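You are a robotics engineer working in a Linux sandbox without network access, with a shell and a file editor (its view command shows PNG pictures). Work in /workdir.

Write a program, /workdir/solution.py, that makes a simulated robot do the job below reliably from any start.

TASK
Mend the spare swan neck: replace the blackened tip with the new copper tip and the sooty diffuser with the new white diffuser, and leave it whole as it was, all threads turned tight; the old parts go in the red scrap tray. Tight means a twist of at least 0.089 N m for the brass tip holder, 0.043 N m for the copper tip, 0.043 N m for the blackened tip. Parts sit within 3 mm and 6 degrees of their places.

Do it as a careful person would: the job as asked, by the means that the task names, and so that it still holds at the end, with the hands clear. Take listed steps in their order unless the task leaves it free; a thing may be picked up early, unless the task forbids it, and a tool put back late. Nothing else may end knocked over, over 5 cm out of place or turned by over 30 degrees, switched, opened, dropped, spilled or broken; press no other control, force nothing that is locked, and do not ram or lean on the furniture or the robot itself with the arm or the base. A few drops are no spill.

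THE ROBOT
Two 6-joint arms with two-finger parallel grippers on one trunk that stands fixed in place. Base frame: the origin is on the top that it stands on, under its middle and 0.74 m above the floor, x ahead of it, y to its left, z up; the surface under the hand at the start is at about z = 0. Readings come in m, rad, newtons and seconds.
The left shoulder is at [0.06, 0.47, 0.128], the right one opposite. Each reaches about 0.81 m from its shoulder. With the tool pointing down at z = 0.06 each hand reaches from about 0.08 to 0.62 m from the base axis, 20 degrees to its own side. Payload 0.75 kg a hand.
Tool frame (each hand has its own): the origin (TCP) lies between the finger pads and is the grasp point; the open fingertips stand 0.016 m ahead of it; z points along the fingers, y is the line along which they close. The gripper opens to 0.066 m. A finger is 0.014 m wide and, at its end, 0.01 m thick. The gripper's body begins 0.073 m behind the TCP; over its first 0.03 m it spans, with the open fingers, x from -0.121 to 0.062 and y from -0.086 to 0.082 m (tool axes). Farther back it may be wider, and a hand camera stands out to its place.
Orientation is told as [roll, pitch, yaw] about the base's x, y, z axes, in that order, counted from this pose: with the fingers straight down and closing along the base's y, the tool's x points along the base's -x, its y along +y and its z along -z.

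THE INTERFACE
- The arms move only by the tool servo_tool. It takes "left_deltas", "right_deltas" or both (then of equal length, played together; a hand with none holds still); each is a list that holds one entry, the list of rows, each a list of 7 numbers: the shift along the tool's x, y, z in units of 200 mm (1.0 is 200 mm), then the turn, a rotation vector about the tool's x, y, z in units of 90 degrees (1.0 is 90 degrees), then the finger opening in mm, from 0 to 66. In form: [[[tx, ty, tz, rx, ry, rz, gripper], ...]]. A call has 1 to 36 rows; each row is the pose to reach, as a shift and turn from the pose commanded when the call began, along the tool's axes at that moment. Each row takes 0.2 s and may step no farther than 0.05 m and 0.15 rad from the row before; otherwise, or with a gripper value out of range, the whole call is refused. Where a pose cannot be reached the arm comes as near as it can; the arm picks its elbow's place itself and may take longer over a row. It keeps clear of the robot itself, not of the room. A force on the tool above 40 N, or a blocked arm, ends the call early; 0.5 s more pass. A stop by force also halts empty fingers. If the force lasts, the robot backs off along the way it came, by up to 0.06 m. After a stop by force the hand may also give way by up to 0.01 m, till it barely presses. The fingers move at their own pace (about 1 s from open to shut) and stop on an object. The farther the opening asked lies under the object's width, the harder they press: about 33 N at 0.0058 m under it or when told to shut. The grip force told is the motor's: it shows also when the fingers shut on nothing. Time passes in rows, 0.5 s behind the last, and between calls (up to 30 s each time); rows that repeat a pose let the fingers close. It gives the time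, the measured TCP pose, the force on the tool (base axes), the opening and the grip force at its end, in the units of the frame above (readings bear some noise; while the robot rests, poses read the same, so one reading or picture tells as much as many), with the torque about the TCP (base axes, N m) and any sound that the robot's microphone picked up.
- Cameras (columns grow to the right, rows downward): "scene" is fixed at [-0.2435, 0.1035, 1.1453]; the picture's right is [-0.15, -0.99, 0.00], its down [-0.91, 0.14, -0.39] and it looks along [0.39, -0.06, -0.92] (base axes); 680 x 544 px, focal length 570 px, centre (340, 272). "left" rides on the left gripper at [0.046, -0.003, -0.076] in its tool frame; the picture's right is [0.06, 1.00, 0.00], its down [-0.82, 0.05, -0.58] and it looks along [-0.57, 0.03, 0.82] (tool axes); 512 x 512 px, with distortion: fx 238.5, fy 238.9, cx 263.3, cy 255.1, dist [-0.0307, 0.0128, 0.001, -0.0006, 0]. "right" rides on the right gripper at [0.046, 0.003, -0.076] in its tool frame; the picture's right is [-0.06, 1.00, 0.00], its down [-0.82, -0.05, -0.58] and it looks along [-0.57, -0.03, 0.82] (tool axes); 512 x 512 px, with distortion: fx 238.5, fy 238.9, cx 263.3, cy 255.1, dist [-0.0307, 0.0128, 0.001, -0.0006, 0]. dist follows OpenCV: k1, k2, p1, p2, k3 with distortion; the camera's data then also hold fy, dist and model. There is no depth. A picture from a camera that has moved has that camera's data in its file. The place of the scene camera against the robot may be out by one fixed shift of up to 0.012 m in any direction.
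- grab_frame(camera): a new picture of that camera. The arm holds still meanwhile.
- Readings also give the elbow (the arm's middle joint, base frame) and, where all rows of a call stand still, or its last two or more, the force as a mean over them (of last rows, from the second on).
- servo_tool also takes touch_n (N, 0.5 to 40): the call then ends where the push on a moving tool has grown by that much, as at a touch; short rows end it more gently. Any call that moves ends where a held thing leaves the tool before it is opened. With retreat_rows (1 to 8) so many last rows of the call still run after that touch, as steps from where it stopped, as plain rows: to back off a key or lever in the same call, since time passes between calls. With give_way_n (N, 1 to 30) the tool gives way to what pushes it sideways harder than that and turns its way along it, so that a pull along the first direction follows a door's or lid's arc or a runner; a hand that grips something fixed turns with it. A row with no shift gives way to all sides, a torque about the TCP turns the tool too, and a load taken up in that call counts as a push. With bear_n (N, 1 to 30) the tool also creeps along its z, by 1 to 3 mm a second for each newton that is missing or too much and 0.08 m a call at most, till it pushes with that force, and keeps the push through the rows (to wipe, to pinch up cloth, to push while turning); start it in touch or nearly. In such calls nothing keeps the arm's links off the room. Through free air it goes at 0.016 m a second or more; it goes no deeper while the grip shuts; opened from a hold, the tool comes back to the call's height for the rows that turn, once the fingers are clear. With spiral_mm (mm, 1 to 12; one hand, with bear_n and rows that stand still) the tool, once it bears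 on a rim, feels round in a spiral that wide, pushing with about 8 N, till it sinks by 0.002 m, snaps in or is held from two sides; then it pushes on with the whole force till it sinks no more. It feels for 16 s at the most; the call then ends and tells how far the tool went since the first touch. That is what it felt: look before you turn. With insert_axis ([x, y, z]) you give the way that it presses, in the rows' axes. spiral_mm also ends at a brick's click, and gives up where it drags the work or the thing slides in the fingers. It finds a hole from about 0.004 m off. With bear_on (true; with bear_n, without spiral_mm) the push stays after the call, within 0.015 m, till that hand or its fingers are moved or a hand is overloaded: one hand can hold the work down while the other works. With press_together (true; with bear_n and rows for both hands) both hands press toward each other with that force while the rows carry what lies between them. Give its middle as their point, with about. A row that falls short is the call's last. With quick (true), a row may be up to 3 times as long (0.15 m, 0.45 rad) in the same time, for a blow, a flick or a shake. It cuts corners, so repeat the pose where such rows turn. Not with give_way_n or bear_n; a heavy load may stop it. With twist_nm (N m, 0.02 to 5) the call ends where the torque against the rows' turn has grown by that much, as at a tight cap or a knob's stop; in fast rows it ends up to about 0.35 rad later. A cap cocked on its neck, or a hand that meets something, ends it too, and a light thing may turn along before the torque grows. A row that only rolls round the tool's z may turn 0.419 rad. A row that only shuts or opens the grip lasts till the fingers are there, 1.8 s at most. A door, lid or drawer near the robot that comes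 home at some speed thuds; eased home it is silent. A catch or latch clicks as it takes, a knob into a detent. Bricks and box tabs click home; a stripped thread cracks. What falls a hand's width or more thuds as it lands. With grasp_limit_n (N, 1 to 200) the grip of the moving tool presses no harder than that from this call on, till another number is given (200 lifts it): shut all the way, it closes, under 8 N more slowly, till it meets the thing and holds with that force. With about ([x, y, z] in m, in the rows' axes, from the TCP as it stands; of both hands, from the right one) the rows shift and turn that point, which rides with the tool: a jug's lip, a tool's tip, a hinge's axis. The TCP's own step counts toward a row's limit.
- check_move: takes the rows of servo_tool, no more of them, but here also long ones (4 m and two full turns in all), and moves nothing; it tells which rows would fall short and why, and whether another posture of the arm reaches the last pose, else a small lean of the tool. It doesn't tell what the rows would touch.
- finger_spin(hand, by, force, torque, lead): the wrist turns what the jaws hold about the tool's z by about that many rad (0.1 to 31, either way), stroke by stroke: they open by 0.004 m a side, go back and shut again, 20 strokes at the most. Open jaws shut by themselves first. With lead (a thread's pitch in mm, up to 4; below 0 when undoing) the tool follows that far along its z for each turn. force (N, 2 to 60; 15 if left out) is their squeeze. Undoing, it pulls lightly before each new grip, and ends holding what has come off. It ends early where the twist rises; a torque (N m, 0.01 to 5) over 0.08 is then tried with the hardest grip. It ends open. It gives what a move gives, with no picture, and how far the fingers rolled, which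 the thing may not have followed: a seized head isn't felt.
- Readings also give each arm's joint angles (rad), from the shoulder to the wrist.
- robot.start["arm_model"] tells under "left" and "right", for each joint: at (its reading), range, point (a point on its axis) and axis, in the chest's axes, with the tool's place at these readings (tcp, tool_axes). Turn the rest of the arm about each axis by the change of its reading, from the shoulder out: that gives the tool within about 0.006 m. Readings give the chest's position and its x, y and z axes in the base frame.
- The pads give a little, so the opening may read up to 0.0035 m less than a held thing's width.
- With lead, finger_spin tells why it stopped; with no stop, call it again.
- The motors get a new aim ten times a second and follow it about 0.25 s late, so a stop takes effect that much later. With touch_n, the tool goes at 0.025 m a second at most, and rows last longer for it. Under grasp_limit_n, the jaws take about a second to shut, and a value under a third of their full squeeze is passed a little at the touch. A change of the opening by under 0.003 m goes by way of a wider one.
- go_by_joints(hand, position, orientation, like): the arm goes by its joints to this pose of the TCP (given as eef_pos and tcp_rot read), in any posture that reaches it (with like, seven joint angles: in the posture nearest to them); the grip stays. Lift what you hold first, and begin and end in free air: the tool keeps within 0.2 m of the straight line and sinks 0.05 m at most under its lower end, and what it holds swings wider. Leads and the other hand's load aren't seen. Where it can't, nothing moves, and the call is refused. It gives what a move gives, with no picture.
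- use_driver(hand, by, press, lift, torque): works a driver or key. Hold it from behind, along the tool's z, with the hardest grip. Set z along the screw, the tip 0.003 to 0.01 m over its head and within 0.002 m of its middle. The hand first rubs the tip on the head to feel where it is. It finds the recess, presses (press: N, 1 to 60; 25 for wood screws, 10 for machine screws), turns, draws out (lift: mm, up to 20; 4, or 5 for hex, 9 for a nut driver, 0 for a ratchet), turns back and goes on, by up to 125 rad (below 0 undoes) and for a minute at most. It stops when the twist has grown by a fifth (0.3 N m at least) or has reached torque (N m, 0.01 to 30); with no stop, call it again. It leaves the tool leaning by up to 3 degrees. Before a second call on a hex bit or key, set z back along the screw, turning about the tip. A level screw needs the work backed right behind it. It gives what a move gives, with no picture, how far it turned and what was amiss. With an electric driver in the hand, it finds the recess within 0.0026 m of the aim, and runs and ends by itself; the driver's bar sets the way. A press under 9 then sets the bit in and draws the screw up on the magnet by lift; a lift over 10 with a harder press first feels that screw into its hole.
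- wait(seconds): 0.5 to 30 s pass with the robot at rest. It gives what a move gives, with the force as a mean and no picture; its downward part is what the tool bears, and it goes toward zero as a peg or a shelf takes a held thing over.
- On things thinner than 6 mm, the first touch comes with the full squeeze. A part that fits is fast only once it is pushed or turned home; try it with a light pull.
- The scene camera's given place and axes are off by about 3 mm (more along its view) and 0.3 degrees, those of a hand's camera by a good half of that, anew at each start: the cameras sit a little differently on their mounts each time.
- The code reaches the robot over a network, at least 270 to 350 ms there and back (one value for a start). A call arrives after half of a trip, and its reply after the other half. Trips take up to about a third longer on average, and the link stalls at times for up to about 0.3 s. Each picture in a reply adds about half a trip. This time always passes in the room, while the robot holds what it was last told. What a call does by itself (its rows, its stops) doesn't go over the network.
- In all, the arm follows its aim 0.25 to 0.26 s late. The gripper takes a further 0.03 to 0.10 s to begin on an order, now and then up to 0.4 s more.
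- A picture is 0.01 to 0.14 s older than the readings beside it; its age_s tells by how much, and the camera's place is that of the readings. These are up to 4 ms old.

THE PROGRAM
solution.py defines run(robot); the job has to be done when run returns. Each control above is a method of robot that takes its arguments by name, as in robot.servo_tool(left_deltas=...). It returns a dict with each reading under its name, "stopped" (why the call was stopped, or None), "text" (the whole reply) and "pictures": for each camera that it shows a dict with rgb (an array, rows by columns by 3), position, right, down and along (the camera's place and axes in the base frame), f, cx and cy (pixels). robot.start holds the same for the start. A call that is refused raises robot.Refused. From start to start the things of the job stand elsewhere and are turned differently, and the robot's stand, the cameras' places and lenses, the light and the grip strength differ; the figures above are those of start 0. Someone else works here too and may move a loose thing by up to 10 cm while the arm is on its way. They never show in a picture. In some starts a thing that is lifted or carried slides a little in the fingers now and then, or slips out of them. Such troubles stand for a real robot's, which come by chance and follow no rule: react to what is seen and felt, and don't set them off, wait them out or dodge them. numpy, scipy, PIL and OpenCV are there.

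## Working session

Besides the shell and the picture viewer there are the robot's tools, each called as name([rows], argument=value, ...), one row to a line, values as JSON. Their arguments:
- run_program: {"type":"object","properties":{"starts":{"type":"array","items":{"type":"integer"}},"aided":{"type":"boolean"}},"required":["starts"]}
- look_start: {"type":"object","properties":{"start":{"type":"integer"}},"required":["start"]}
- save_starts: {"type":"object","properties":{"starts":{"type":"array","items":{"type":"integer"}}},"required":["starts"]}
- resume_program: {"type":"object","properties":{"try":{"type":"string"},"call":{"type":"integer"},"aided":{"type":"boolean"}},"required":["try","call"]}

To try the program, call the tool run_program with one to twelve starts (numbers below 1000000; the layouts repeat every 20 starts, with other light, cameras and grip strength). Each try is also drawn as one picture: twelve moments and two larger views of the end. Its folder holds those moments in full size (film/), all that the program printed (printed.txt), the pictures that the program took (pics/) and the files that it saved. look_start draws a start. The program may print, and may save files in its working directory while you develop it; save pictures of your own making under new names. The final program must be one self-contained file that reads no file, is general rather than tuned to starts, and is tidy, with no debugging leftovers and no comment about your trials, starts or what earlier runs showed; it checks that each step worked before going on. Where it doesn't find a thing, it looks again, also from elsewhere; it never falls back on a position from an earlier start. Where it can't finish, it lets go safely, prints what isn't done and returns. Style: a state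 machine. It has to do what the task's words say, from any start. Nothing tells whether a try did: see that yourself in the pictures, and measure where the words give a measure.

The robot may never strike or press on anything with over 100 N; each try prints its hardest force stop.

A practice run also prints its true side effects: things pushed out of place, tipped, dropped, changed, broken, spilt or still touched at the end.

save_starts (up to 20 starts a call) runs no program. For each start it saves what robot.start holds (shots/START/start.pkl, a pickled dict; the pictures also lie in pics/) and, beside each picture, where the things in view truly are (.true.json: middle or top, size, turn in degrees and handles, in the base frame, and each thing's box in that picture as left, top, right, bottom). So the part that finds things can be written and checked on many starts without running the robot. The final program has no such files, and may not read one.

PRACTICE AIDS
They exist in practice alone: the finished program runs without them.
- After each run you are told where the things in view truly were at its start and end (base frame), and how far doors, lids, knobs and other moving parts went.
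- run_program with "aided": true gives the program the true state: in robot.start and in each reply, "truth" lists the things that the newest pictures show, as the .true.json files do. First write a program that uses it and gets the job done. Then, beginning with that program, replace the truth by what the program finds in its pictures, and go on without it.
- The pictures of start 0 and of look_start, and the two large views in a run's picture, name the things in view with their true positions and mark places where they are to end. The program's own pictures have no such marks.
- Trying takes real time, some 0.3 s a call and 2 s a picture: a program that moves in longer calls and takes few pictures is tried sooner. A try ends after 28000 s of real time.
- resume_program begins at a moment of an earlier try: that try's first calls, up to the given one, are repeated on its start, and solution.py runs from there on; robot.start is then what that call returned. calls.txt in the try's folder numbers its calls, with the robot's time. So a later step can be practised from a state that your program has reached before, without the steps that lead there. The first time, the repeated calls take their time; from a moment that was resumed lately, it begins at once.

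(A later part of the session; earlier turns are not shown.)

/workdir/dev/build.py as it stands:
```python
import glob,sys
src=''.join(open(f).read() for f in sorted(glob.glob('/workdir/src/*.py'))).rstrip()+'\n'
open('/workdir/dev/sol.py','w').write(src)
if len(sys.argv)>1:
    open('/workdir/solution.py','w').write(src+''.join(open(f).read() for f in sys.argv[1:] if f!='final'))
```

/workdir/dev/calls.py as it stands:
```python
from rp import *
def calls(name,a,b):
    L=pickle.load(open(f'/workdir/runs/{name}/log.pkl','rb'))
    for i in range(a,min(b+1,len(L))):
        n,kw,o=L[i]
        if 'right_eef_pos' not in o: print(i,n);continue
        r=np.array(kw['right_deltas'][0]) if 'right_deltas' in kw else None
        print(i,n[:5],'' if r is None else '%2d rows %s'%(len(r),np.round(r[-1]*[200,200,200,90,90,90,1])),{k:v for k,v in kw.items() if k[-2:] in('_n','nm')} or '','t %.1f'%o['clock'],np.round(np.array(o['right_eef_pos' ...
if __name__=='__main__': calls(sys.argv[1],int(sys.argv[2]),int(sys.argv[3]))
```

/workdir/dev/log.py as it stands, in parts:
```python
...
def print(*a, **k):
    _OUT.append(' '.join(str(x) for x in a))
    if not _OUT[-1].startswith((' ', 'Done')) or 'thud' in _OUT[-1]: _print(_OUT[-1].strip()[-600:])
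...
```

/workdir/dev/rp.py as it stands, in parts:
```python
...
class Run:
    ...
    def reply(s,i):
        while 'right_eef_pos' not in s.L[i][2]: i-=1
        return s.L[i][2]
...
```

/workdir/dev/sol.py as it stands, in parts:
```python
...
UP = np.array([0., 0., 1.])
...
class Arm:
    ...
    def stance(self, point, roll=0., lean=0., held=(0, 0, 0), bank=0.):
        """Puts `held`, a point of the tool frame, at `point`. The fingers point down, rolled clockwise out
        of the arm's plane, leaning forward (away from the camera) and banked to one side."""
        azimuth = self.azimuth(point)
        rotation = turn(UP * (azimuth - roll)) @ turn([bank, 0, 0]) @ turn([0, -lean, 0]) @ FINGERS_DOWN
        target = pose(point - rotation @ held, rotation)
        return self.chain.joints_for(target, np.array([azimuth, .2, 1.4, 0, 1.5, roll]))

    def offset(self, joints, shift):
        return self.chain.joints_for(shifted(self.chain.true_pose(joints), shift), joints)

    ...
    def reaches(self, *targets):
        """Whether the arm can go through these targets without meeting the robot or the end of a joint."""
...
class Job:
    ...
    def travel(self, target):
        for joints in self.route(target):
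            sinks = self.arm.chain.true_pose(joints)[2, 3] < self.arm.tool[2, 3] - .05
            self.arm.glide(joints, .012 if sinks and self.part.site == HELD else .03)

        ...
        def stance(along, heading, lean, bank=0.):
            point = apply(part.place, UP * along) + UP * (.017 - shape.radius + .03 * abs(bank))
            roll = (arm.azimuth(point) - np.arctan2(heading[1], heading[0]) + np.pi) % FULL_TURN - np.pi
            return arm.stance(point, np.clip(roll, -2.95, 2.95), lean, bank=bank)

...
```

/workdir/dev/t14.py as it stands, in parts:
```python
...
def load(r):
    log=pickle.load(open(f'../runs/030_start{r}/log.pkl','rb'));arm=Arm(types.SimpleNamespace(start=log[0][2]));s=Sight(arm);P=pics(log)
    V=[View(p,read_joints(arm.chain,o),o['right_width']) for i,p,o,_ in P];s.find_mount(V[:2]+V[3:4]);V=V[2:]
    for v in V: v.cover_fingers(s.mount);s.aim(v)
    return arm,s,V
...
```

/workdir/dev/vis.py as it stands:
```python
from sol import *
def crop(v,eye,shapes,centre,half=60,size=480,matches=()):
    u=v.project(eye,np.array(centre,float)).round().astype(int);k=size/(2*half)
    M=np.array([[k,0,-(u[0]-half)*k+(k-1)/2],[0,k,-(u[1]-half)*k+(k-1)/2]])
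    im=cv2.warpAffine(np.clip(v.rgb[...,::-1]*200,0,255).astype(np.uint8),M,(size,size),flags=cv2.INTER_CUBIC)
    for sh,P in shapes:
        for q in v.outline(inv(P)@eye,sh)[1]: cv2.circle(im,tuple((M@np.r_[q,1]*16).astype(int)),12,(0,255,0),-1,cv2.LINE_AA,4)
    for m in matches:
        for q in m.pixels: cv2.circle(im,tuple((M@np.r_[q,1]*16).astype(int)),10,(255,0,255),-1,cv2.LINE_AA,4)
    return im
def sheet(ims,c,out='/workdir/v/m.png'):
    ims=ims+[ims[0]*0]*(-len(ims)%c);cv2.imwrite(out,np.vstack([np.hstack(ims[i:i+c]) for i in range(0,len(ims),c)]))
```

```bash
cd /workdir/dev && python3 calls.py 036_start3 262 300 | cut -c1-200; python3 calls.py 036_start3 340 352 | cut -c1-200; python3 - <<'E'
import pickle
L=pickle.load(open('/workdir/runs/036_start3/log.pkl','rb'))
for i in (266,272,278,411): print(i,L[i][2]['text'][:900],'\n')
E
```

```text
262 servo  4 rows [ 0. -0.  0.  0. -0. -0.  0.]  t 635.2 [149.  -73.4 174.7] w 0.0139 g 33 F [1.1, 2.2, 1.0]  
263 grab_frame
264 servo  4 rows [-0. -0.  1.  0. -0. -0.  0.]  t 637.5 [149.1 -74.1 173.5] w 0.0139 g 33 F [0.2, 1.9, 0.2]  
265 servo  9 rows [-1.  1. 17. -0. -1. -0.  0.] {'touch_n': 20} t 640.2 [149.3 -73.7 169.4] w 0.0139 g 33 F [0.3, -3.3, 15.0]  
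266 servo 36 rows [  0.   0.   0.  -0.   0. -76.   0.] {'twist_nm': 0.12} t 648.5 [148.7 -73.7 168.4] w 0.0140 g 33 F [-0.4, -1.7, 9.5]  
267 servo  3 rows [-0. -0.  0.  0. -0. 24.  0.] {'twist_nm': 0.12} t 649.9 [148.9 -73.7 168.3] w 0.0140 g 33 F [0.1, -1.3, 12.6]  
268 go_by   t 651.0 [148.9 -73.6 168.4] w 0.0140 g 33 F [-0.2, 1.7, 0.3]  
269 servo  9 rows [ 0.  0. -6. -0.  0.  0.  0.]  t 653.6 [149.  -76.7 168.7] w 0.0139 g 33 F [-1.4, -4.9, -12.6]  
270 servo  2 rows [-0. -0.  6.  0. -0. -0.  0.]  t 654.9 [148.5 -77.  168.2] w 0.0140 g 33 F [-0.8, -4.6, 5.4]  
271 servo  2 rows [ 0.  0.  0.  0.  0.  0. 34.]  t 656.3 [149.2 -74.8 168.6] w 0.0338 g 0 F [0.0, 1.4, 0.3]  
272 servo 14 rows [-0. -0.  0.  0. -0. 60. 34.]  t 660.0 [149.4 -74.4 169.4] w 0.0338 g 0 F [0.7, -0.5, -0.2]  
273 servo  2 rows [0. 0. 0. 0. 0. 0. 0.]  t 661.6 [150.7 -75.1 169.4] w 0.0138 g 33 F [0.8, -3.0, 0.3]  
274 servo 36 rows [  0.   0.   1.  -0.  -0. -75.   0.] {'twist_nm': 0.12} t 672.5 [140.1 -72.  168.8] w 0.0139 g 33 F [-5.6, 2.2, 0.4]  
275 servo  2 rows [-0. -0.  0.  0. -0. 16.  0.] {'twist_nm': 0.12} t 673.7 [141.  -71.7 168.6] w 0.0139 g 32 F [-4.8, 1.2, -0.7]  
276 servo  2 rows [ 0.  0.  0.  0.  0.  0. 34.]  t 675.1 [147.6 -73.3 168.6] w 0.0338 g 0 F [-0.4, -1.0, -0.4]  
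277 servo 14 rows [-0. -0.  0.  0. -0. 60. 34.]  t 678.8 [148.8 -74.5 168.7] w 0.0338 g 0 F [0.4, 0.8, 0.2]  
278 servo  2 rows [0. 0. 0. 0. 0. 0. 0.]  t 680.4 [145.1 -71.8 168.8] w 0.0140 g 33 F [-1.4, 6.5, 0.4]  
279 servo 36 rows [  0.   0.   1.  -0.  -0. -76.   0.] {'twist_nm': 0.12} t 691.2 [137.8 -72.2 168.4] w 0.0140 g 33 F [-7.1, 1.6, -0.2]  
280 servo  2 rows [-0. -0.  0.  0. -0. 16.  0.] {'twist_nm': 0.12} t 692.5 [138.8 -72.2 168.1] w 0.0141 g 33 F [-7.2, 0.9, 0.8]  
281 servo  2 rows [ 0.  0.  0.  0.  0.  0. 34.]  t 693.9 [147.1 -73.8 168.1] w 0.0339 g 0 F [0.0, -1.2, 0.4]  
282 servo 14 rows [-0. -0.  0.  0. -0. 60. 34.]  t 697.6 [147.9 -74.3 168.5] w 0.0339 g 0 F [-0.4, 0.9, 0.2]  
283 servo  2 rows [0. 0. 0. 0. 0. 0. 0.]  t 699.2 [145.1 -72.6 169. ] w 0.0140 g 33 F [-2.3, 4.1, -0.2]  
284 servo 35 rows [  0.   0.   1.  -0.  -0. -79.   0.] {'twist_nm': 0.12} t 702.5 [144.7 -76.4 168.1] w 0.0139 g 32 F [-0.2, 2.7, -0.7] d; the commanded pose is now the measured one 
285 go_by   t 703.5 [144.7 -76.4 168.1] w 0.0139 g 33 F [0.8, 2.0, -1.0]  
286 servo  2 rows [-0. -0.  0.  0.  0.  8.  0.]  t 704.8 [144.6 -77.2 168.3] w 0.0139 g 33 F [-1.3, -5.6, -1.4]  
287 servo  1 rows [-0. -0.  0.  0.  0.  3.  0.]  t 705.8 [144.4 -77.5 168.3] w 0.0139 g 33 F [-0.9, -4.6, -0.8]  
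288 servo  1 rows [-0. -0.  0.  0.  0.  3.  0.]  t 706.9 [144.2 -77.7 168.3] w 0.0139 g 33 F [-2.0, -6.1, 3.8]  
289 servo  1 rows [-0. -0.  0.  0.  0.  3.  0.]  t 707.9 [144.1 -77.9 168.2] w 0.0139 g 34 F [-2.6, -9.9, 2.5]  
290 servo  1 rows [-0. -0.  0.  0.  0.  3.  0.]  t 709.0 [143.8 -78.2 168.2] w 0.0139 g 33 F [-3.5, -8.8, 2.9]  
291 servo  1 rows [-0. -0.  0.  0.  0.  3.  0.]  t 710.0 [143.4 -78.4 168. ] w 0.0139 g 33 F [-3.8, -8.2, 1.5]  
292 servo  1 rows [-0. -0.  0.  0.  0.  3.  0.]  t 711.0 [143.  -78.6 168. ] w 0.0139 g 33 F [-3.3, -8.0, 1.6]  
293 servo  1 rows [-0. -0.  0.  0.  0.  3.  0.]  t 712.1 [142.6 -78.6 168. ] w 0.0139 g 33 F [-3.0, -8.8, 0.0]  
294 servo  1 rows [-0. -0.  0.  0.  0.  3.  0.]  t 713.1 [142.2 -78.6 168. ] w 0.0139 g 33 F [-4.3, -7.3, 1.3]  
295 servo  1 rows [-0. -0.  0.  0.  0.  3.  0.]  t 714.1 [141.6 -78.8 167.9] w 0.0139 g 33 F [-3.9, -8.9, -4.2]  
296 servo  1 rows [-0. -0.  0.  0.  0.  3.  0.]  t 715.2 [141.3 -78.8 168. ] w 0.0139 g 34 F [-4.7, -8.7, -1.1]  
297 servo  1 rows [-0. -0.  0.  0.  0.  3.  0.]  t 716.2 [140.4 -78.5 168.1] w 0.0139 g 33 F [-4.1, -9.4, 0.2]  
298 servo  1 rows [-0. -0.  0.  0.  0.  3.  0.]  t 717.3 [140.  -78.6 168.1] w 0.0139 g 33 F [-5.2, -9.6, 3.3]  
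299 servo  1 rows [-0. -0.  0.  0.  0.  3.  0.]  t 718.3 [139.9 -78.7 168.1] w 0.0139 g 33 F [-5.7, -10.7, 1.4]  
300 servo  1 rows [-0. -0.  0.  0.  0.  3.  0.]  t 719.4 [139.6 -79.  168.2] w 0.0139 g 33 F [-7.4, -10.7, -0.2]  
340 servo  2 rows [-0. -0.  0.  0. -0.  8.  0.]  t 763.7 [133.7 -75.3 168.5] w 0.0138 g 33 F [-7.7, 0.1, -4.5]  
341 servo  2 rows [-0. -0.  0.  0. -0.  8.  0.]  t 765.0 [134.2 -75.2 168.2] w 0.0138 g 33 F [-6.0, -1.7, -8.8]  
342 servo  2 rows [-0. -0.  0.  0. -0.  8.  0.]  t 766.2 [135.2 -75.3 168.2] w 0.0138 g 33 F [-6.5, 0.8, -7.2]  
343 servo  2 rows [-0. -0.  0.  0. -0.  8.  0.]  t 767.5 [135.7 -75.3 167.9] w 0.0138 g 34 F [-6.7, -0.5, -0.7]  
344 servo  2 rows [-0. -0.  0.  0. -0.  8.  0.]  t 768.7 [136.4 -75.1 167.4] w 0.0138 g 33 F [-4.7, 1.7, -3.1]  
345 servo  2 rows [-0. -0.  0.  0. -0.  8.  0.]  t 769.9 [137.4 -75.3 167.7] w 0.0138 g 33 F [-3.9, 1.7, -0.6]  
346 servo  2 rows [ 0.  0.  0.  0.  0.  0. 34.]  t 771.4 [143.4 -76.  167.9] w 0.0340 g 0 F [-0.7, 0.0, -1.6]  
347 servo 14 rows [-0. -0.  0.  0. -0. 60. 34.]  t 775.0 [144.6 -76.5 168.2] w 0.0340 g 0 F [-0.3, -0.7, -1.1]  
348 servo  2 rows [0. 0. 0. 0. 0. 0. 0.]  t 776.6 [145.5 -76.9 168.3] w 0.0137 g 33 F [0.5, 0.6, 0.2]  
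349 servo  2 rows [-0. -0.  0.  0. -0.  8.  0.]  t 777.9 [146.  -77.9 168.2] w 0.0137 g 33 F [0.2, -6.3, 0.3]  
350 servo  1 rows [-0. -0.  0.  0. -0.  3.  0.]  t 778.9 [146.3 -78.3 168.2] w 0.0136 g 33 F [-0.4, -4.5, -3.6]  
351 servo  1 rows [-0. -0.  0.  0. -0.  3.  0.]  t 780.0 [146.4 -78.5 168.1] w 0.0136 g 32 F [-0.2, -6.8, -0.2]  
352 servo  1 rows [-0. -0.  0.  0. -0.  3.  0.]  t 781.1 [146.6 -78.9 168.1] w 0.0136 g 33 F [0.3, -7.6, 0.1]  
266 clock: 648.5
left_eef_pos: [0.3004, 0.47, 0.3261]
left_tcp_rot: [0.003, 0.01, 0.0]
left_ft_force: [0.4, 0.1, -0.6]
left_wrist_torque: [-0.02, 0.03, 0.04]
left_width: 0.0659
left_grip_force: 0.0
left_joint angles: [0.003, -0.335, 0.0, 1.583, -0.003, 1.902, 0.0]
left_elbow: [0.0188, 0.4687, 0.4315]
right_eef_pos: [0.1487, -0.0737, 0.1684]
right_tcp_rot: [0.014, 0.037, -0.943]
right_ft_force: [-0.4, -1.7, 9.5]
right_wrist_torque: [0.07, 0.08, 0.02]
right_width: 0.014
right_grip_force: 33.2
right_joint angles: [1.34, 0.147, 0.0, 1.585, 0.019, 1.375, 2.279]
right_elbow: [0.0865, -0.3709, 0.4162]
right joints allow a turn about the tool's z of: [0.698, -5.236]
chest position: [-0.0, 0.0001, 0.1279]
chest axes: [[1.0, 0.0, 0.0001], [0.0, 1.0, 0.0], [-0.0001, 0.0, 1.0]] 

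272 clock: 660.0
left_eef_pos: [0.3004, 0.47, 0.3261]
left_tcp_rot: [0.003, 0.01, 0.0]
left_ft_force: [-0.7, 0.4, -0.2]
left_wrist_torque: [0.0, 0.03, -0.03]
left_width: 0.0659
left_grip_force: 0.1
left_joint angles: [0.003, -0.335, 0.0, 1.583, -0.003, 1.902, 0.0]
left_elbow: [0.0188, 0.4687, 0.4315]
right_eef_pos: [0.1494, -0.0744, 0.1694]
right_tcp_rot: [-0.033, 0.017, -2.415]
right_ft_force: [0.7, -0.5, -0.2]
right_wrist_torque: [-0.03, 0.0, -0.02]
right_width: 0.0338
right_grip_force: 0.0
right_joint angles: [1.34, 0.145, 0.0, 1.585, 0.017, 1.377, -2.532]
right_elbow: [0.0812, -0.3698, 0.4161]
right joints allow a turn about the tool's z of: [5.585, -0.524]
chest position: [-0.0, 0.0001, 0.1279]
chest axes: [[1.0, 0.0, 0.0], [0.0, 1.0, 0.0], [0.0, 0.0, 1.0]] 

278 clock: 680.4
left_eef_pos: [0.3004, 0.47, 0.3261]
left_tcp_rot: [0.003, 0.01, 0.0]
left_ft_force: [0.5, 0.5, -0.1]
left_mean force: [0.08, -0.15, 0.02]
left_wrist_torque: [0.02, 0.02, 0.02]
left_width: 0.0659
left_grip_force: 0.1
left_joint angles: [0.003, -0.335, 0.0, 1.583, -0.003, 1.902, 0.0]
left_elbow: [0.0188, 0.4687, 0.4315]
right_eef_pos: [0.1451, -0.0718, 0.1688]
right_tcp_rot: [-0.051, 0.023, -2.407]
right_ft_force: [-1.4, 6.5, 0.4]
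right_mean force: [-1.19, 5.48, -0.15]
right_wrist_torque: [-0.21, -0.07, -0.06]
right_width: 0.014
right_grip_force: 33.2
right_joint angles: [1.346, 0.143, 0.0, 1.588, 0.028, 1.361, -2.538]
right_elbow: [0.0835, -0.3726, 0.4147]
right joints allow a turn about the tool's z of: [5.585, -0.524]
chest position: [-0.0, 0.0001, 0.1279]
chest axes: [[1.0, 0.0, 0.0], [0.0, 1.0, 0.0], [0.0, 0.0, 1.0]] 

411 clock: 863.9
left_eef_pos: [0.3004, 0.47, 0.3261]
left_tcp_rot: [0.003, 0.01, 0.0]
left_ft_force: [0.3, 0.1, -1.0]
left_wrist_torque: [0.01, 0.02, 0.03]
left_width: 0.0659
left_grip_force: 0.1
left_joint angles: [0.003, -0.335, 0.0, 1.583, -0.003, 1.902, 0.0]
left_elbow: [0.0188, 0.4687, 0.4315]
right_eef_pos: [0.1238, -0.3604, 0.038]
right_tcp_rot: [-0.007, 0.155, 1.285]
right_ft_force: [-0.3, 0.5, 0.7]
right_wrist_torque: [-0.07, 0.08, -0.03]
right_width: 0.0246
right_grip_force: 0.1
right_joint angles: [1.1, -0.449, 0.0, 2.7, -0.04, 1.044, -0.164]
right_elbow: [0.0256, -0.5365, 0.4265]
right hand out of reach, approached as far as the arm can: row 3 (row 3: the arm would meet the robot's body; short by 0.009 m and 0.0 rad)
right joints allow a turn about the tool's z of: [0.175, 0.0]
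chest position: [-0.0, 0.0001, 0.1279]
chest axes: [[1.0, 0.0, 0.0], [0.0, 1.0, 0.0], [0.0, 0.0, 1.0]] 
```

```bash
cd /workdir && python3 dev/calls.py 036_start3 404 415 2>/dev/null | cut -c1-200 || true; cd dev; python3 calls.py 036_start3 405 415 | cut -c1-170; cd ..; head -5 runs/036_start19/detail.txt | cut -c1-250; grep -A14 'Done: screw the holder' runs/036_start19/detail.txt | cut -c1-230; head -12 runs/036_start1/detail.txt | cut -c1-250;  grep -A8 'Done: screw the holder' runs/036_start1/detail.txt | cut -c1-230
```

```text
404 check_move
405 check_move
406 servo  2 rows [ 0.  0.  0.  0.  0.  0. 24.]  t 853.7 [ 160.1 -301.5  140.2] w 0.0246 g 0 F [-0.3, -1.0, 0.0]  
407 servo  7 rows [ -3.  -3. -91.  -0.  -0.   2.  24.]  t 856.0 [ 159.1 -302.5  230.5] w 0.0246 g 0 F [0.5, -0.1, -0.7]  
408 servo 11 rows [ 0. -0. -0.  0.  0. 45. 24.]  t 859.0 [ 160.  -301.   230.8] w 0.0246 g 0 F [0.0, 1.1, 0.9]  
409 servo 10 rows [ 78.   9. 175.   1.  12.  -7.  24.]  t 861.9 [ 122.9 -359.8   53.1] w 0.0246 g 0 F [0.0, -0.4, 0.1]  
410 grab_frame
411 servo  7 rows [-5.  0. 31.  0.  0.  0. 24.]  t 863.9 [ 123.8 -360.4   38. ] w 0.0246 g 0 F [-0.3, 0.5, 0.7]  
412 go_by   t 864.9 [ 123.9 -360.6   37.9] w 0.0246 g 0 F [0.2, 0.1, -0.5]  
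413 servo  2 rows [ 0.  0.  0.  0.  0.  0. 37.]  t 866.4 [ 123.9 -360.6   38. ] w 0.0361 g 0 F [0.7, 0.2, -0.7]  
414 servo  8 rows [  3.  -0. -20.  -0.  -0.  -0.  37.]  t 868.8 [ 124.1 -360.1   58.3] w 0.0361 g 0 F [0.1, 0.2, -1.3]  
415 servo 11 rows [ -52.  -19. -100.    0.   -0.   -0.   37.]  t 871.9 [ 160.  -301.5  147.6] w 0.0361 g 0 F [-0.2, 0.6, -0.2]  
405 check_move
406 servo  2 rows [ 0.  0.  0.  0.  0.  0. 24.]  t 853.7 [ 160.1 -301.5  140.2] w 0.0246 g 0 F [-0.3, -1.0, 0.0]  
407 servo  7 rows [ -3.  -3. -91.  -0.  -0.   2.  24.]  t 856.0 [ 159.1 -302.5  230.5] w 0.0246 g 0 F [0.5, -0.1, -0.7]  
408 servo 11 rows [ 0. -0. -0.  0.  0. 45. 24.]  t 859.0 [ 160.  -301.   230.8] w 0.0246 g 0 F [0.0, 1.1, 0.9]  
409 servo 10 rows [ 78.   9. 175.   1.  12.  -7.  24.]  t 861.9 [ 122.9 -359.8   53.1] w 0.0246 g 0 F [0.0, -0.4, 0.1]  
410 grab_frame
411 servo  7 rows [-5.  0. 31.  0.  0.  0. 24.]  t 863.9 [ 123.8 -360.4   38. ] w 0.0246 g 0 F [-0.3, 0.5, 0.7]  
412 go_by   t 864.9 [ 123.9 -360.6   37.9] w 0.0246 g 0 F [0.2, 0.1, -0.5]  
413 servo  2 rows [ 0.  0.  0.  0.  0.  0. 37.]  t 866.4 [ 123.9 -360.6   38. ] w 0.0361 g 0 F [0.7, 0.2, -0.7]  
414 servo  8 rows [  3.  -0. -20.  -0.  -0.  -0.  37.]  t 868.8 [ 124.1 -360.1   58.3] w 0.0361 g 0 F [0.1, 0.2, -1.3]  
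415 servo 11 rows [ -52.  -19. -100.    0.   -0.   -0.   37.]  t 871.9 [ 160.  -301.5  147.6] w 0.0361 g 0 F [-0.2, 0.6, -0.2]  
    errors [-0.   0.7 -0.3 -2.4 -0.9  0.3 -1.2  1. ] [188.9 -94.8  -2.3] [ 106.1 -281.4   -3.3]
    candidates [25] [([96.0, -255.0, 17.0], [0.0, -0.0, 1.0])]
    candidates [25] [([71.0, -327.0, -3.0], [-0.0, -0.0, 1.0])]
  [25] t=58 -> find  tool [  94.2 -279.6  158.8] w 0.0657 
  [26] t=71 -> grip_mounted  tool [  94.6 -279.2  159.3] w 0.0496 
Done: screw the holder on
    refine [347] at [  64.6 -330.2   -5.4] moved [-6.6 -3.5 -1.9] tilt [-1.1 -0.3] share 0.47
    candidates [350] [([70.0, -329.0, 2.0], [-1.0, -0.3, 0.0]), ([70.0, -328.0, 2.0], [-0.9, -0.4, -0.0]), ([70.0, -329.0, 2.0], [-1.0, -0.3, 0.0])]
    refine [355] at [  69.7 -328.3    2.8] moved [-1.1 -0.9  0.1] tilt [-53.9 -19.5] share 0.84
    refine [355] at [  41.2 -338.4    3.7] moved [-0.8 -0.2 -0.3] tilt [54.1 18.4] share 0.62
  [355] t=830 -> grip_loose  tool [  54.2 -280.2  140. ] w 0.0499 swan [191 -72  75]/-112/0 white[180 -97 136]/-79/0 coppe[  52 -332    5]/-70/90 nicke[ 264 -416   42]/-170/0 black[172 165   9]/-10/90 brass[181 -96 157]/123/0 soot
grip_loose: the hand cannot get at the copper tip
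  [377] t=847 -> find  tool [  55.1 -280.7  160.4] w 0.0617 
    refine [384] at [  69.6 -328.5    3.1] moved [-0.3  0.1  0.2] tilt [-53.9 -19.4] share 0.86
    refine [384] at [  41.2 -338.6    2.9] moved [-0.3  0.1 -0.3] tilt [54.  19.1] share 0.68
  [384] t=864 -> grip_loose  tool [  53.6 -280.4  140.6] w 0.0495 swan [191 -72  75]/-112/0 white[180 -97 136]/-79/0 coppe[  52 -332    5]/-70/90 nicke[ 264 -416   42]/-170/0 black[172 165   9]/-10/90 brass[181 -96 157]/123/0 soot
grip_loose: the hand cannot get at the copper tip
  [406] t=881 -> find  tool [  53.9 -280.1  160.9] w 0.0621 
    refine [413] at [  69.6 -328.4    2. ] moved [ 1.1 -0.1 -0.1] tilt [-53.8 -19.6] share 0.86
    refine [413] at [  41.3 -338.6    1.8] moved [ 0.5  0.  -0.1] tilt [53.9 19.5] share 0.64
survey: the neck or the board shows in too few pictures
  [28] t=67 -> survey  tool [ 136.1 -266.4  179.9] w 0.0659 
survey: the neck or the board shows in too few pictures
  [56] t=137 -> survey  tool [ 135.3 -268.2  180.9] w 0.0659 
survey: the neck or the board shows in too few pictures
  [84] t=206 -> survey  tool [ 135.9 -267.9  180.2] w 0.0656 
survey: the neck or the board shows in too few pictures
  [112] t=275 -> survey  tool [ 134.7 -268.1  180.7] w 0.0662 
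    errors [ 0.   1.2 -0.6 -1.9  0.8 -1.  -1.4  1. ] [170.4 -90.3  -2.7] [ 150.1 -277.5   -3.7]
    candidates [137] [([149.0, -249.0, 16.0], [0.0, -0.0, 1.0]), ([149.0, -249.0, 16.0], [0.0, -0.0, 1.0]), ([149.0, -249.0, 16.0], [0.0, -0.0, 1.0])]
    candidates [137] []
    candidates [137] [([60.0, -344.0, -4.0], [0.0, -0.0, 1.0]), ([59.0, -346.0, -4.0], [0.0, 0.0, 1.0])]
Done: screw the holder on
    refine [463] at [  60.3 -343.6   -1.7] moved [0.4 0.8 2. ] tilt [-0.  -0.4] share 0.92
  [463] t=1081 -> grip_loose  tool [  59.8 -279.1  141. ] w 0.0500 swan [155 -72  75]/-56/0 white[171 -93 136]/-87/0 coppe[  62 -344   15]/-33/0 nicke[ 273 -446   42]/-126/0 black[163 150   9]/-10/90 brass[170 -94 157]/-55/0 sooty
    grip 20 [1.57, -0.37, 2.71, 0.03, 0.98, 0.02] z [-0.0, -0.2, -0.98] room 10.5
    grip_loose [488] at [  60.1 -343.5   -1.7] moved [-0.1  0.1 -0. ] tilt [-0.  -0.4] share 0.83
grip_loose: the arm was held up (out of reach)
  [493] t=1115 -> find  tool [  62.2 -281.   150.4] w 0.0372 
    refine [500] at [  60.3 -343.6   -2. ] moved [ 0.2 -0.1 -0.4] tilt [ 0.  -0.5] share 0.93
  [500] t=1131 -> grip_loose  tool [  60.9 -279.8  138.7] w 0.0498 swan [155 -72  75]/-56/0 white[171 -93 136]/-87/0 coppe[  62 -344   15]/-33/0 nicke[ 273 -446   42]/-126/0 black[163 150   9]/-10/90 brass[170 -94 157]/-55/0 sooty
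```

View /workdir/runs/036_start19/film.png

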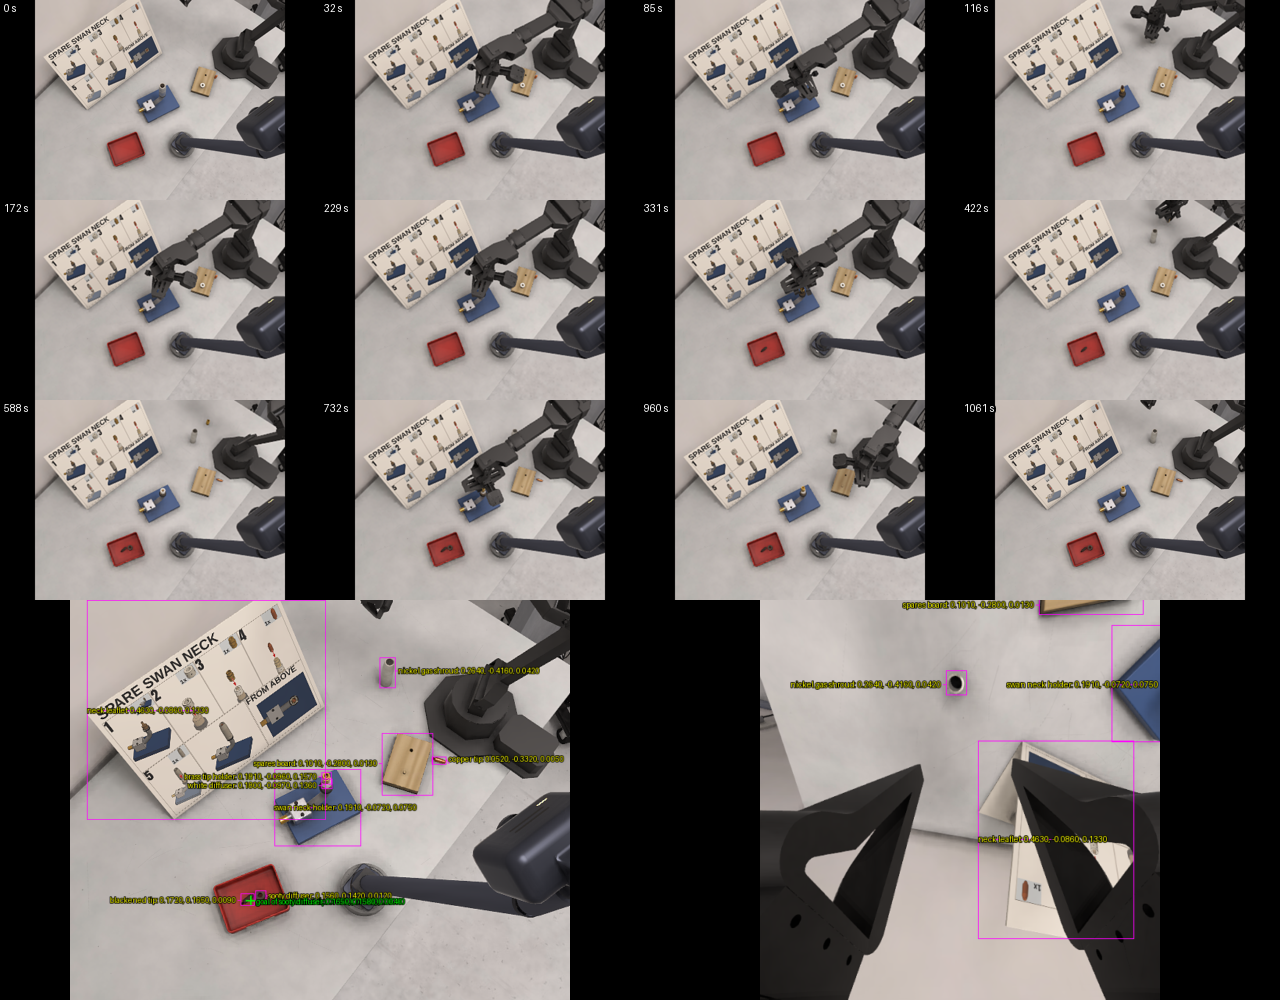

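```bash
cd /workdir/dev && cat > t37.py <<'E'
from rp import *
R=Run('036_start19');last=None
for i,(n,kw,o) in enumerate(R.L):
    for t in o.get('truth',[]):
        if t['name']=='copper tip':
            k=(tuple(t['centre']),t['tilt'])
            if k!=last: print(i,R.reply(i)['clock'],k)
            last=k;seen=i
    if i in R.pics and 150<i<240: print('  pic',i,np.round(R.reply(i)['right_eef_pos'],3),'copper tip' in [t['name'] for t in o.get('truth',[])])
E
python3 t37.py; grep -n 'grip ' ../runs/036_start19/detail.txt
cat > x2.py <<'E'

def main(job):
    arm = job.arm; sh = arm.chain.shoulder * [1, 1, 0]; d = np.array([0, 1., 0])
    job.travel(arm.stance(sh + d * .19 + UP * .2))
    def ok(r, z, roll, lean, bank):
        g = arm.stance(sh + d * r + UP * z, roll, lean, bank=bank)
        if abs(g[5]) > 3.03: return False
        return arm.reaches(arm.stance(sh + d * .19 + UP * .2, g[5]), arm.offset(g, UP * .035), g)
    for z in (.017, .038):
        for roll, lean, bank in [(0, l, 0) for l in (0, -.2, -.35, -.5, -.7)] + [(r, l, 0) for r in (.5, -.5, 1., -1.) for l in (0, -.35)] + [(r, 0, b) for r in (1.57, -1.57) for b in (0, .2, -.2)] + [(2.2, 0, 0), (2.9, 0, 0), (2.9, .35, 0), (2.9, .9, 0)]:
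            lo, hi = .06, .22
            for _ in range(5):
                m = (lo + hi) / 2
                if ok(m, z, roll, lean, bank): hi = m
                else: lo = m
            print('z %.3f roll %.1f lean %.2f bank %.1f: r %.3f' % (z, roll, lean, bank, hi))
E
cd ..; python3 dev/build.py dev/log.py dev/x2.py
```

```text
0 0.0 ((0.071, -0.324, 0.029), 6)
  pic 156 [ 0.18 -0.1   0.2 ] True
  pic 161 [ 0.27 -0.53  0.04] True
  pic 168 [ 0.27 -0.53  0.05] True
  pic 172 [ 0.18 -0.1   0.23] True
  pic 175 [ 0.18 -0.1   0.17] True
  pic 181 [ 0.18 -0.1   0.18] True
  pic 184 [0.2  0.   0.25] True
  pic 187 [0.16 0.13 0.15] True
  pic 195 [0.2  0.   0.25] True
  pic 199 [ 0.09 -0.26  0.14] True
  pic 201 [ 0.09 -0.26  0.14] True
  pic 207 [ 0.09 -0.26  0.06] True
209 525.0 ((0.052, -0.332, 0.005), 89)
210 528.1 ((0.052, -0.332, 0.005), 90)
  pic 212 [ 0.09 -0.26  0.06] True
  pic 215 [ 0.18 -0.1   0.24] True
  pic 217 [ 0.18 -0.1   0.18] True
  pic 219 [ 0.18 -0.1   0.17] True
  pic 229 [ 0.18 -0.1   0.19] True
  pic 233 [ 0.18 -0.1   0.19] True
  pic 239 [ 0.27 -0.53  0.14] True
63:    grip 1 [1.4, -0.23, 2.51, 0.04, 0.87, -0.01] z [-0.0, -0.0, -1.0] room 2.9
80:    grip 1 [-0.32, -0.17, 2.53, 0.04, 0.79, -0.0] z [-0.0, 0.0, -1.0] room 2.9
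```

run_program(starts=[19], aided=true)

```text
start 19: the program ran to its end; ended at 105 s after 222 calls; force stops 0; side effects: none; picture: runs/037_start19/film.png
truly, at the start (base frame, m): swan neck holder middle [0.192, -0.068, 0.075], turned -113.0 degrees; white diffuser middle [0.091, -0.254, 0.028], turned -69.0 degrees; copper tip middle [0.071, -0.324, 0.029], turned -24.0 degrees; nickel gas shroud middle [0.181, -0.093, 0.154], turned -113.0 degrees; blackened tip middle [0.181, -0.093, 0.179], turned -113.0 degrees; red scrap tray top [0.165, 0.156, 0.004], turned -118.0 degrees; spares board middle [0.101, -0.28, 0.013], turned -69.0 degrees; neck leaflet middle [0.463, -0.086, 0.133], turned -100.0 degrees
truly, at the end (base frame, m): swan neck holder middle [0.192, -0.068, 0.075], turned -113.0 degrees; white diffuser middle [0.091, -0.254, 0.028], turned -69.0 degrees; copper tip middle [0.071, -0.324, 0.029], turned -24.0 degrees; nickel gas shroud middle [0.181, -0.093, 0.154], turned -113.0 degrees; blackened tip middle [0.181, -0.093, 0.179], turned -113.0 degrees; red scrap tray top [0.165, 0.156, 0.004], turned -118.0 degrees; spares board middle [0.101, -0.28, 0.013], turned -69.0 degrees
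z 0.017 roll 0.0 lean 0.00 bank 0.0: r 0.135
z 0.017 roll 0.0 lean -0.20 bank 0.0: r 0.125
z 0.017 roll 0.0 lean -0.35 bank 0.0: r 0.120
z 0.017 roll 0.0 lean -0.50 bank 0.0: r 0.125
z 0.017 roll 0.0 lean -0.70 bank 0.0: r 0.125
z 0.017 roll 0.5 lean 0.00 bank 0.0: r 0.150
z 0.017 roll 0.5 lean -0.35 bank 0.0: r 0.135
z 0.017 roll -0.5 lean 0.00 bank 0.0: r 0.160
z 0.017 roll -0.5 lean -0.35 bank 0.0: r 0.140
z 0.017 roll 1.0 lean 0.00 bank 0.0: r 0.170
z 0.017 roll 1.0 lean -0.35 bank 0.0: r 0.155
z 0.017 roll -1.0 lean 0.00 bank 0.0: r 0.175
z 0.017 roll -1.0 lean -0.35 bank 0.0: r 0.165
z 0.017 roll 1.6 lean 0.00 bank 0.0: r 0.185
z 0.017 roll 1.6 lean 0.00 bank 0.2: r 0.215
z 0.017 roll 1.6 lean 0.00 bank -0.2: r 0.165
z 0.017 roll -1.6 lean 0.00 bank 0.0: r 0.180
z 0.017 roll -1.6 lean 0.00 bank 0.2: r 0.165
z 0.017 roll -1.6 lean 0.00 bank -0.2: r 0.210
z 0.017 roll 2.2 lean 0.00 bank 0.0: r 0.175
z 0.017 roll 2.9 lean 0.00 bank 0.0: r 0.165
z 0.017 roll 2.9 lean 0.35 bank 0.0: r 0.130
z 0.017 roll 2.9 lean 0.90 bank 0.0: r 0.220
z 0.038 roll 0.0 lean 0.00 bank 0.0: r 0.135
z 0.038 roll 0.0 lean -0.20 bank 0.0: r 0.120
z 0.038 roll 0.0 lean -0.35 bank 0.0: r 0.125
z 0.038 roll 0.0 lean -0.50 bank 0.0: r 0.125
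z 0.038 roll 0.0 lean -0.70 bank 0.0: r 0.125
z 0.038 roll 0.5 lean 0.00 bank 0.0: r 0.140
z 0.038 roll 0.5 lean -0.35 bank 0.0: r 0.130
z 0.038 roll -0.5 lean 0.00 bank 0.0: r 0.160
z 0.038 roll -0.5 lean -0.35 bank 0.0: r 0.140
z 0.038 roll 1.0 lean 0.00 bank 0.0: r 0.170
z 0.038 roll 1.0 lean -0.35 bank 0.0: r 0.150
z 0.038 roll -1.0 lean 0.00 bank 0.0: r 0.175
z 0.038 roll -1.0 lean -0.35 bank 0.0: r 0.165
z 0.038 roll 1.6 lean 0.00 bank 0.0: r 0.170
z 0.038 roll 1.6 lean 0.00 bank 0.2: r 0.180
z 0.038 roll 1.6 lean 0.00 bank -0.2: r 0.165
z 0.038 roll -1.6 lean 0.00 bank 0.0: r 0.170
z 0.038 roll -1.6 lean 0.00 bank 0.2: r 0.165
z 0.038 roll -1.6 lean 0.00 bank -0.2: r 0.180
z 0.038 roll 2.2 lean 0.00 bank 0.0: r 0.175
z 0.038 roll 2.9 lean 0.00 bank 0.0: r 0.150
z 0.038 roll 2.9 lean 0.35 bank 0.0: r 0.130
z 0.038 roll 2.9 lean 0.90 bank 0.0: r 0.220
cpu 19 calls 223 pics 0
```

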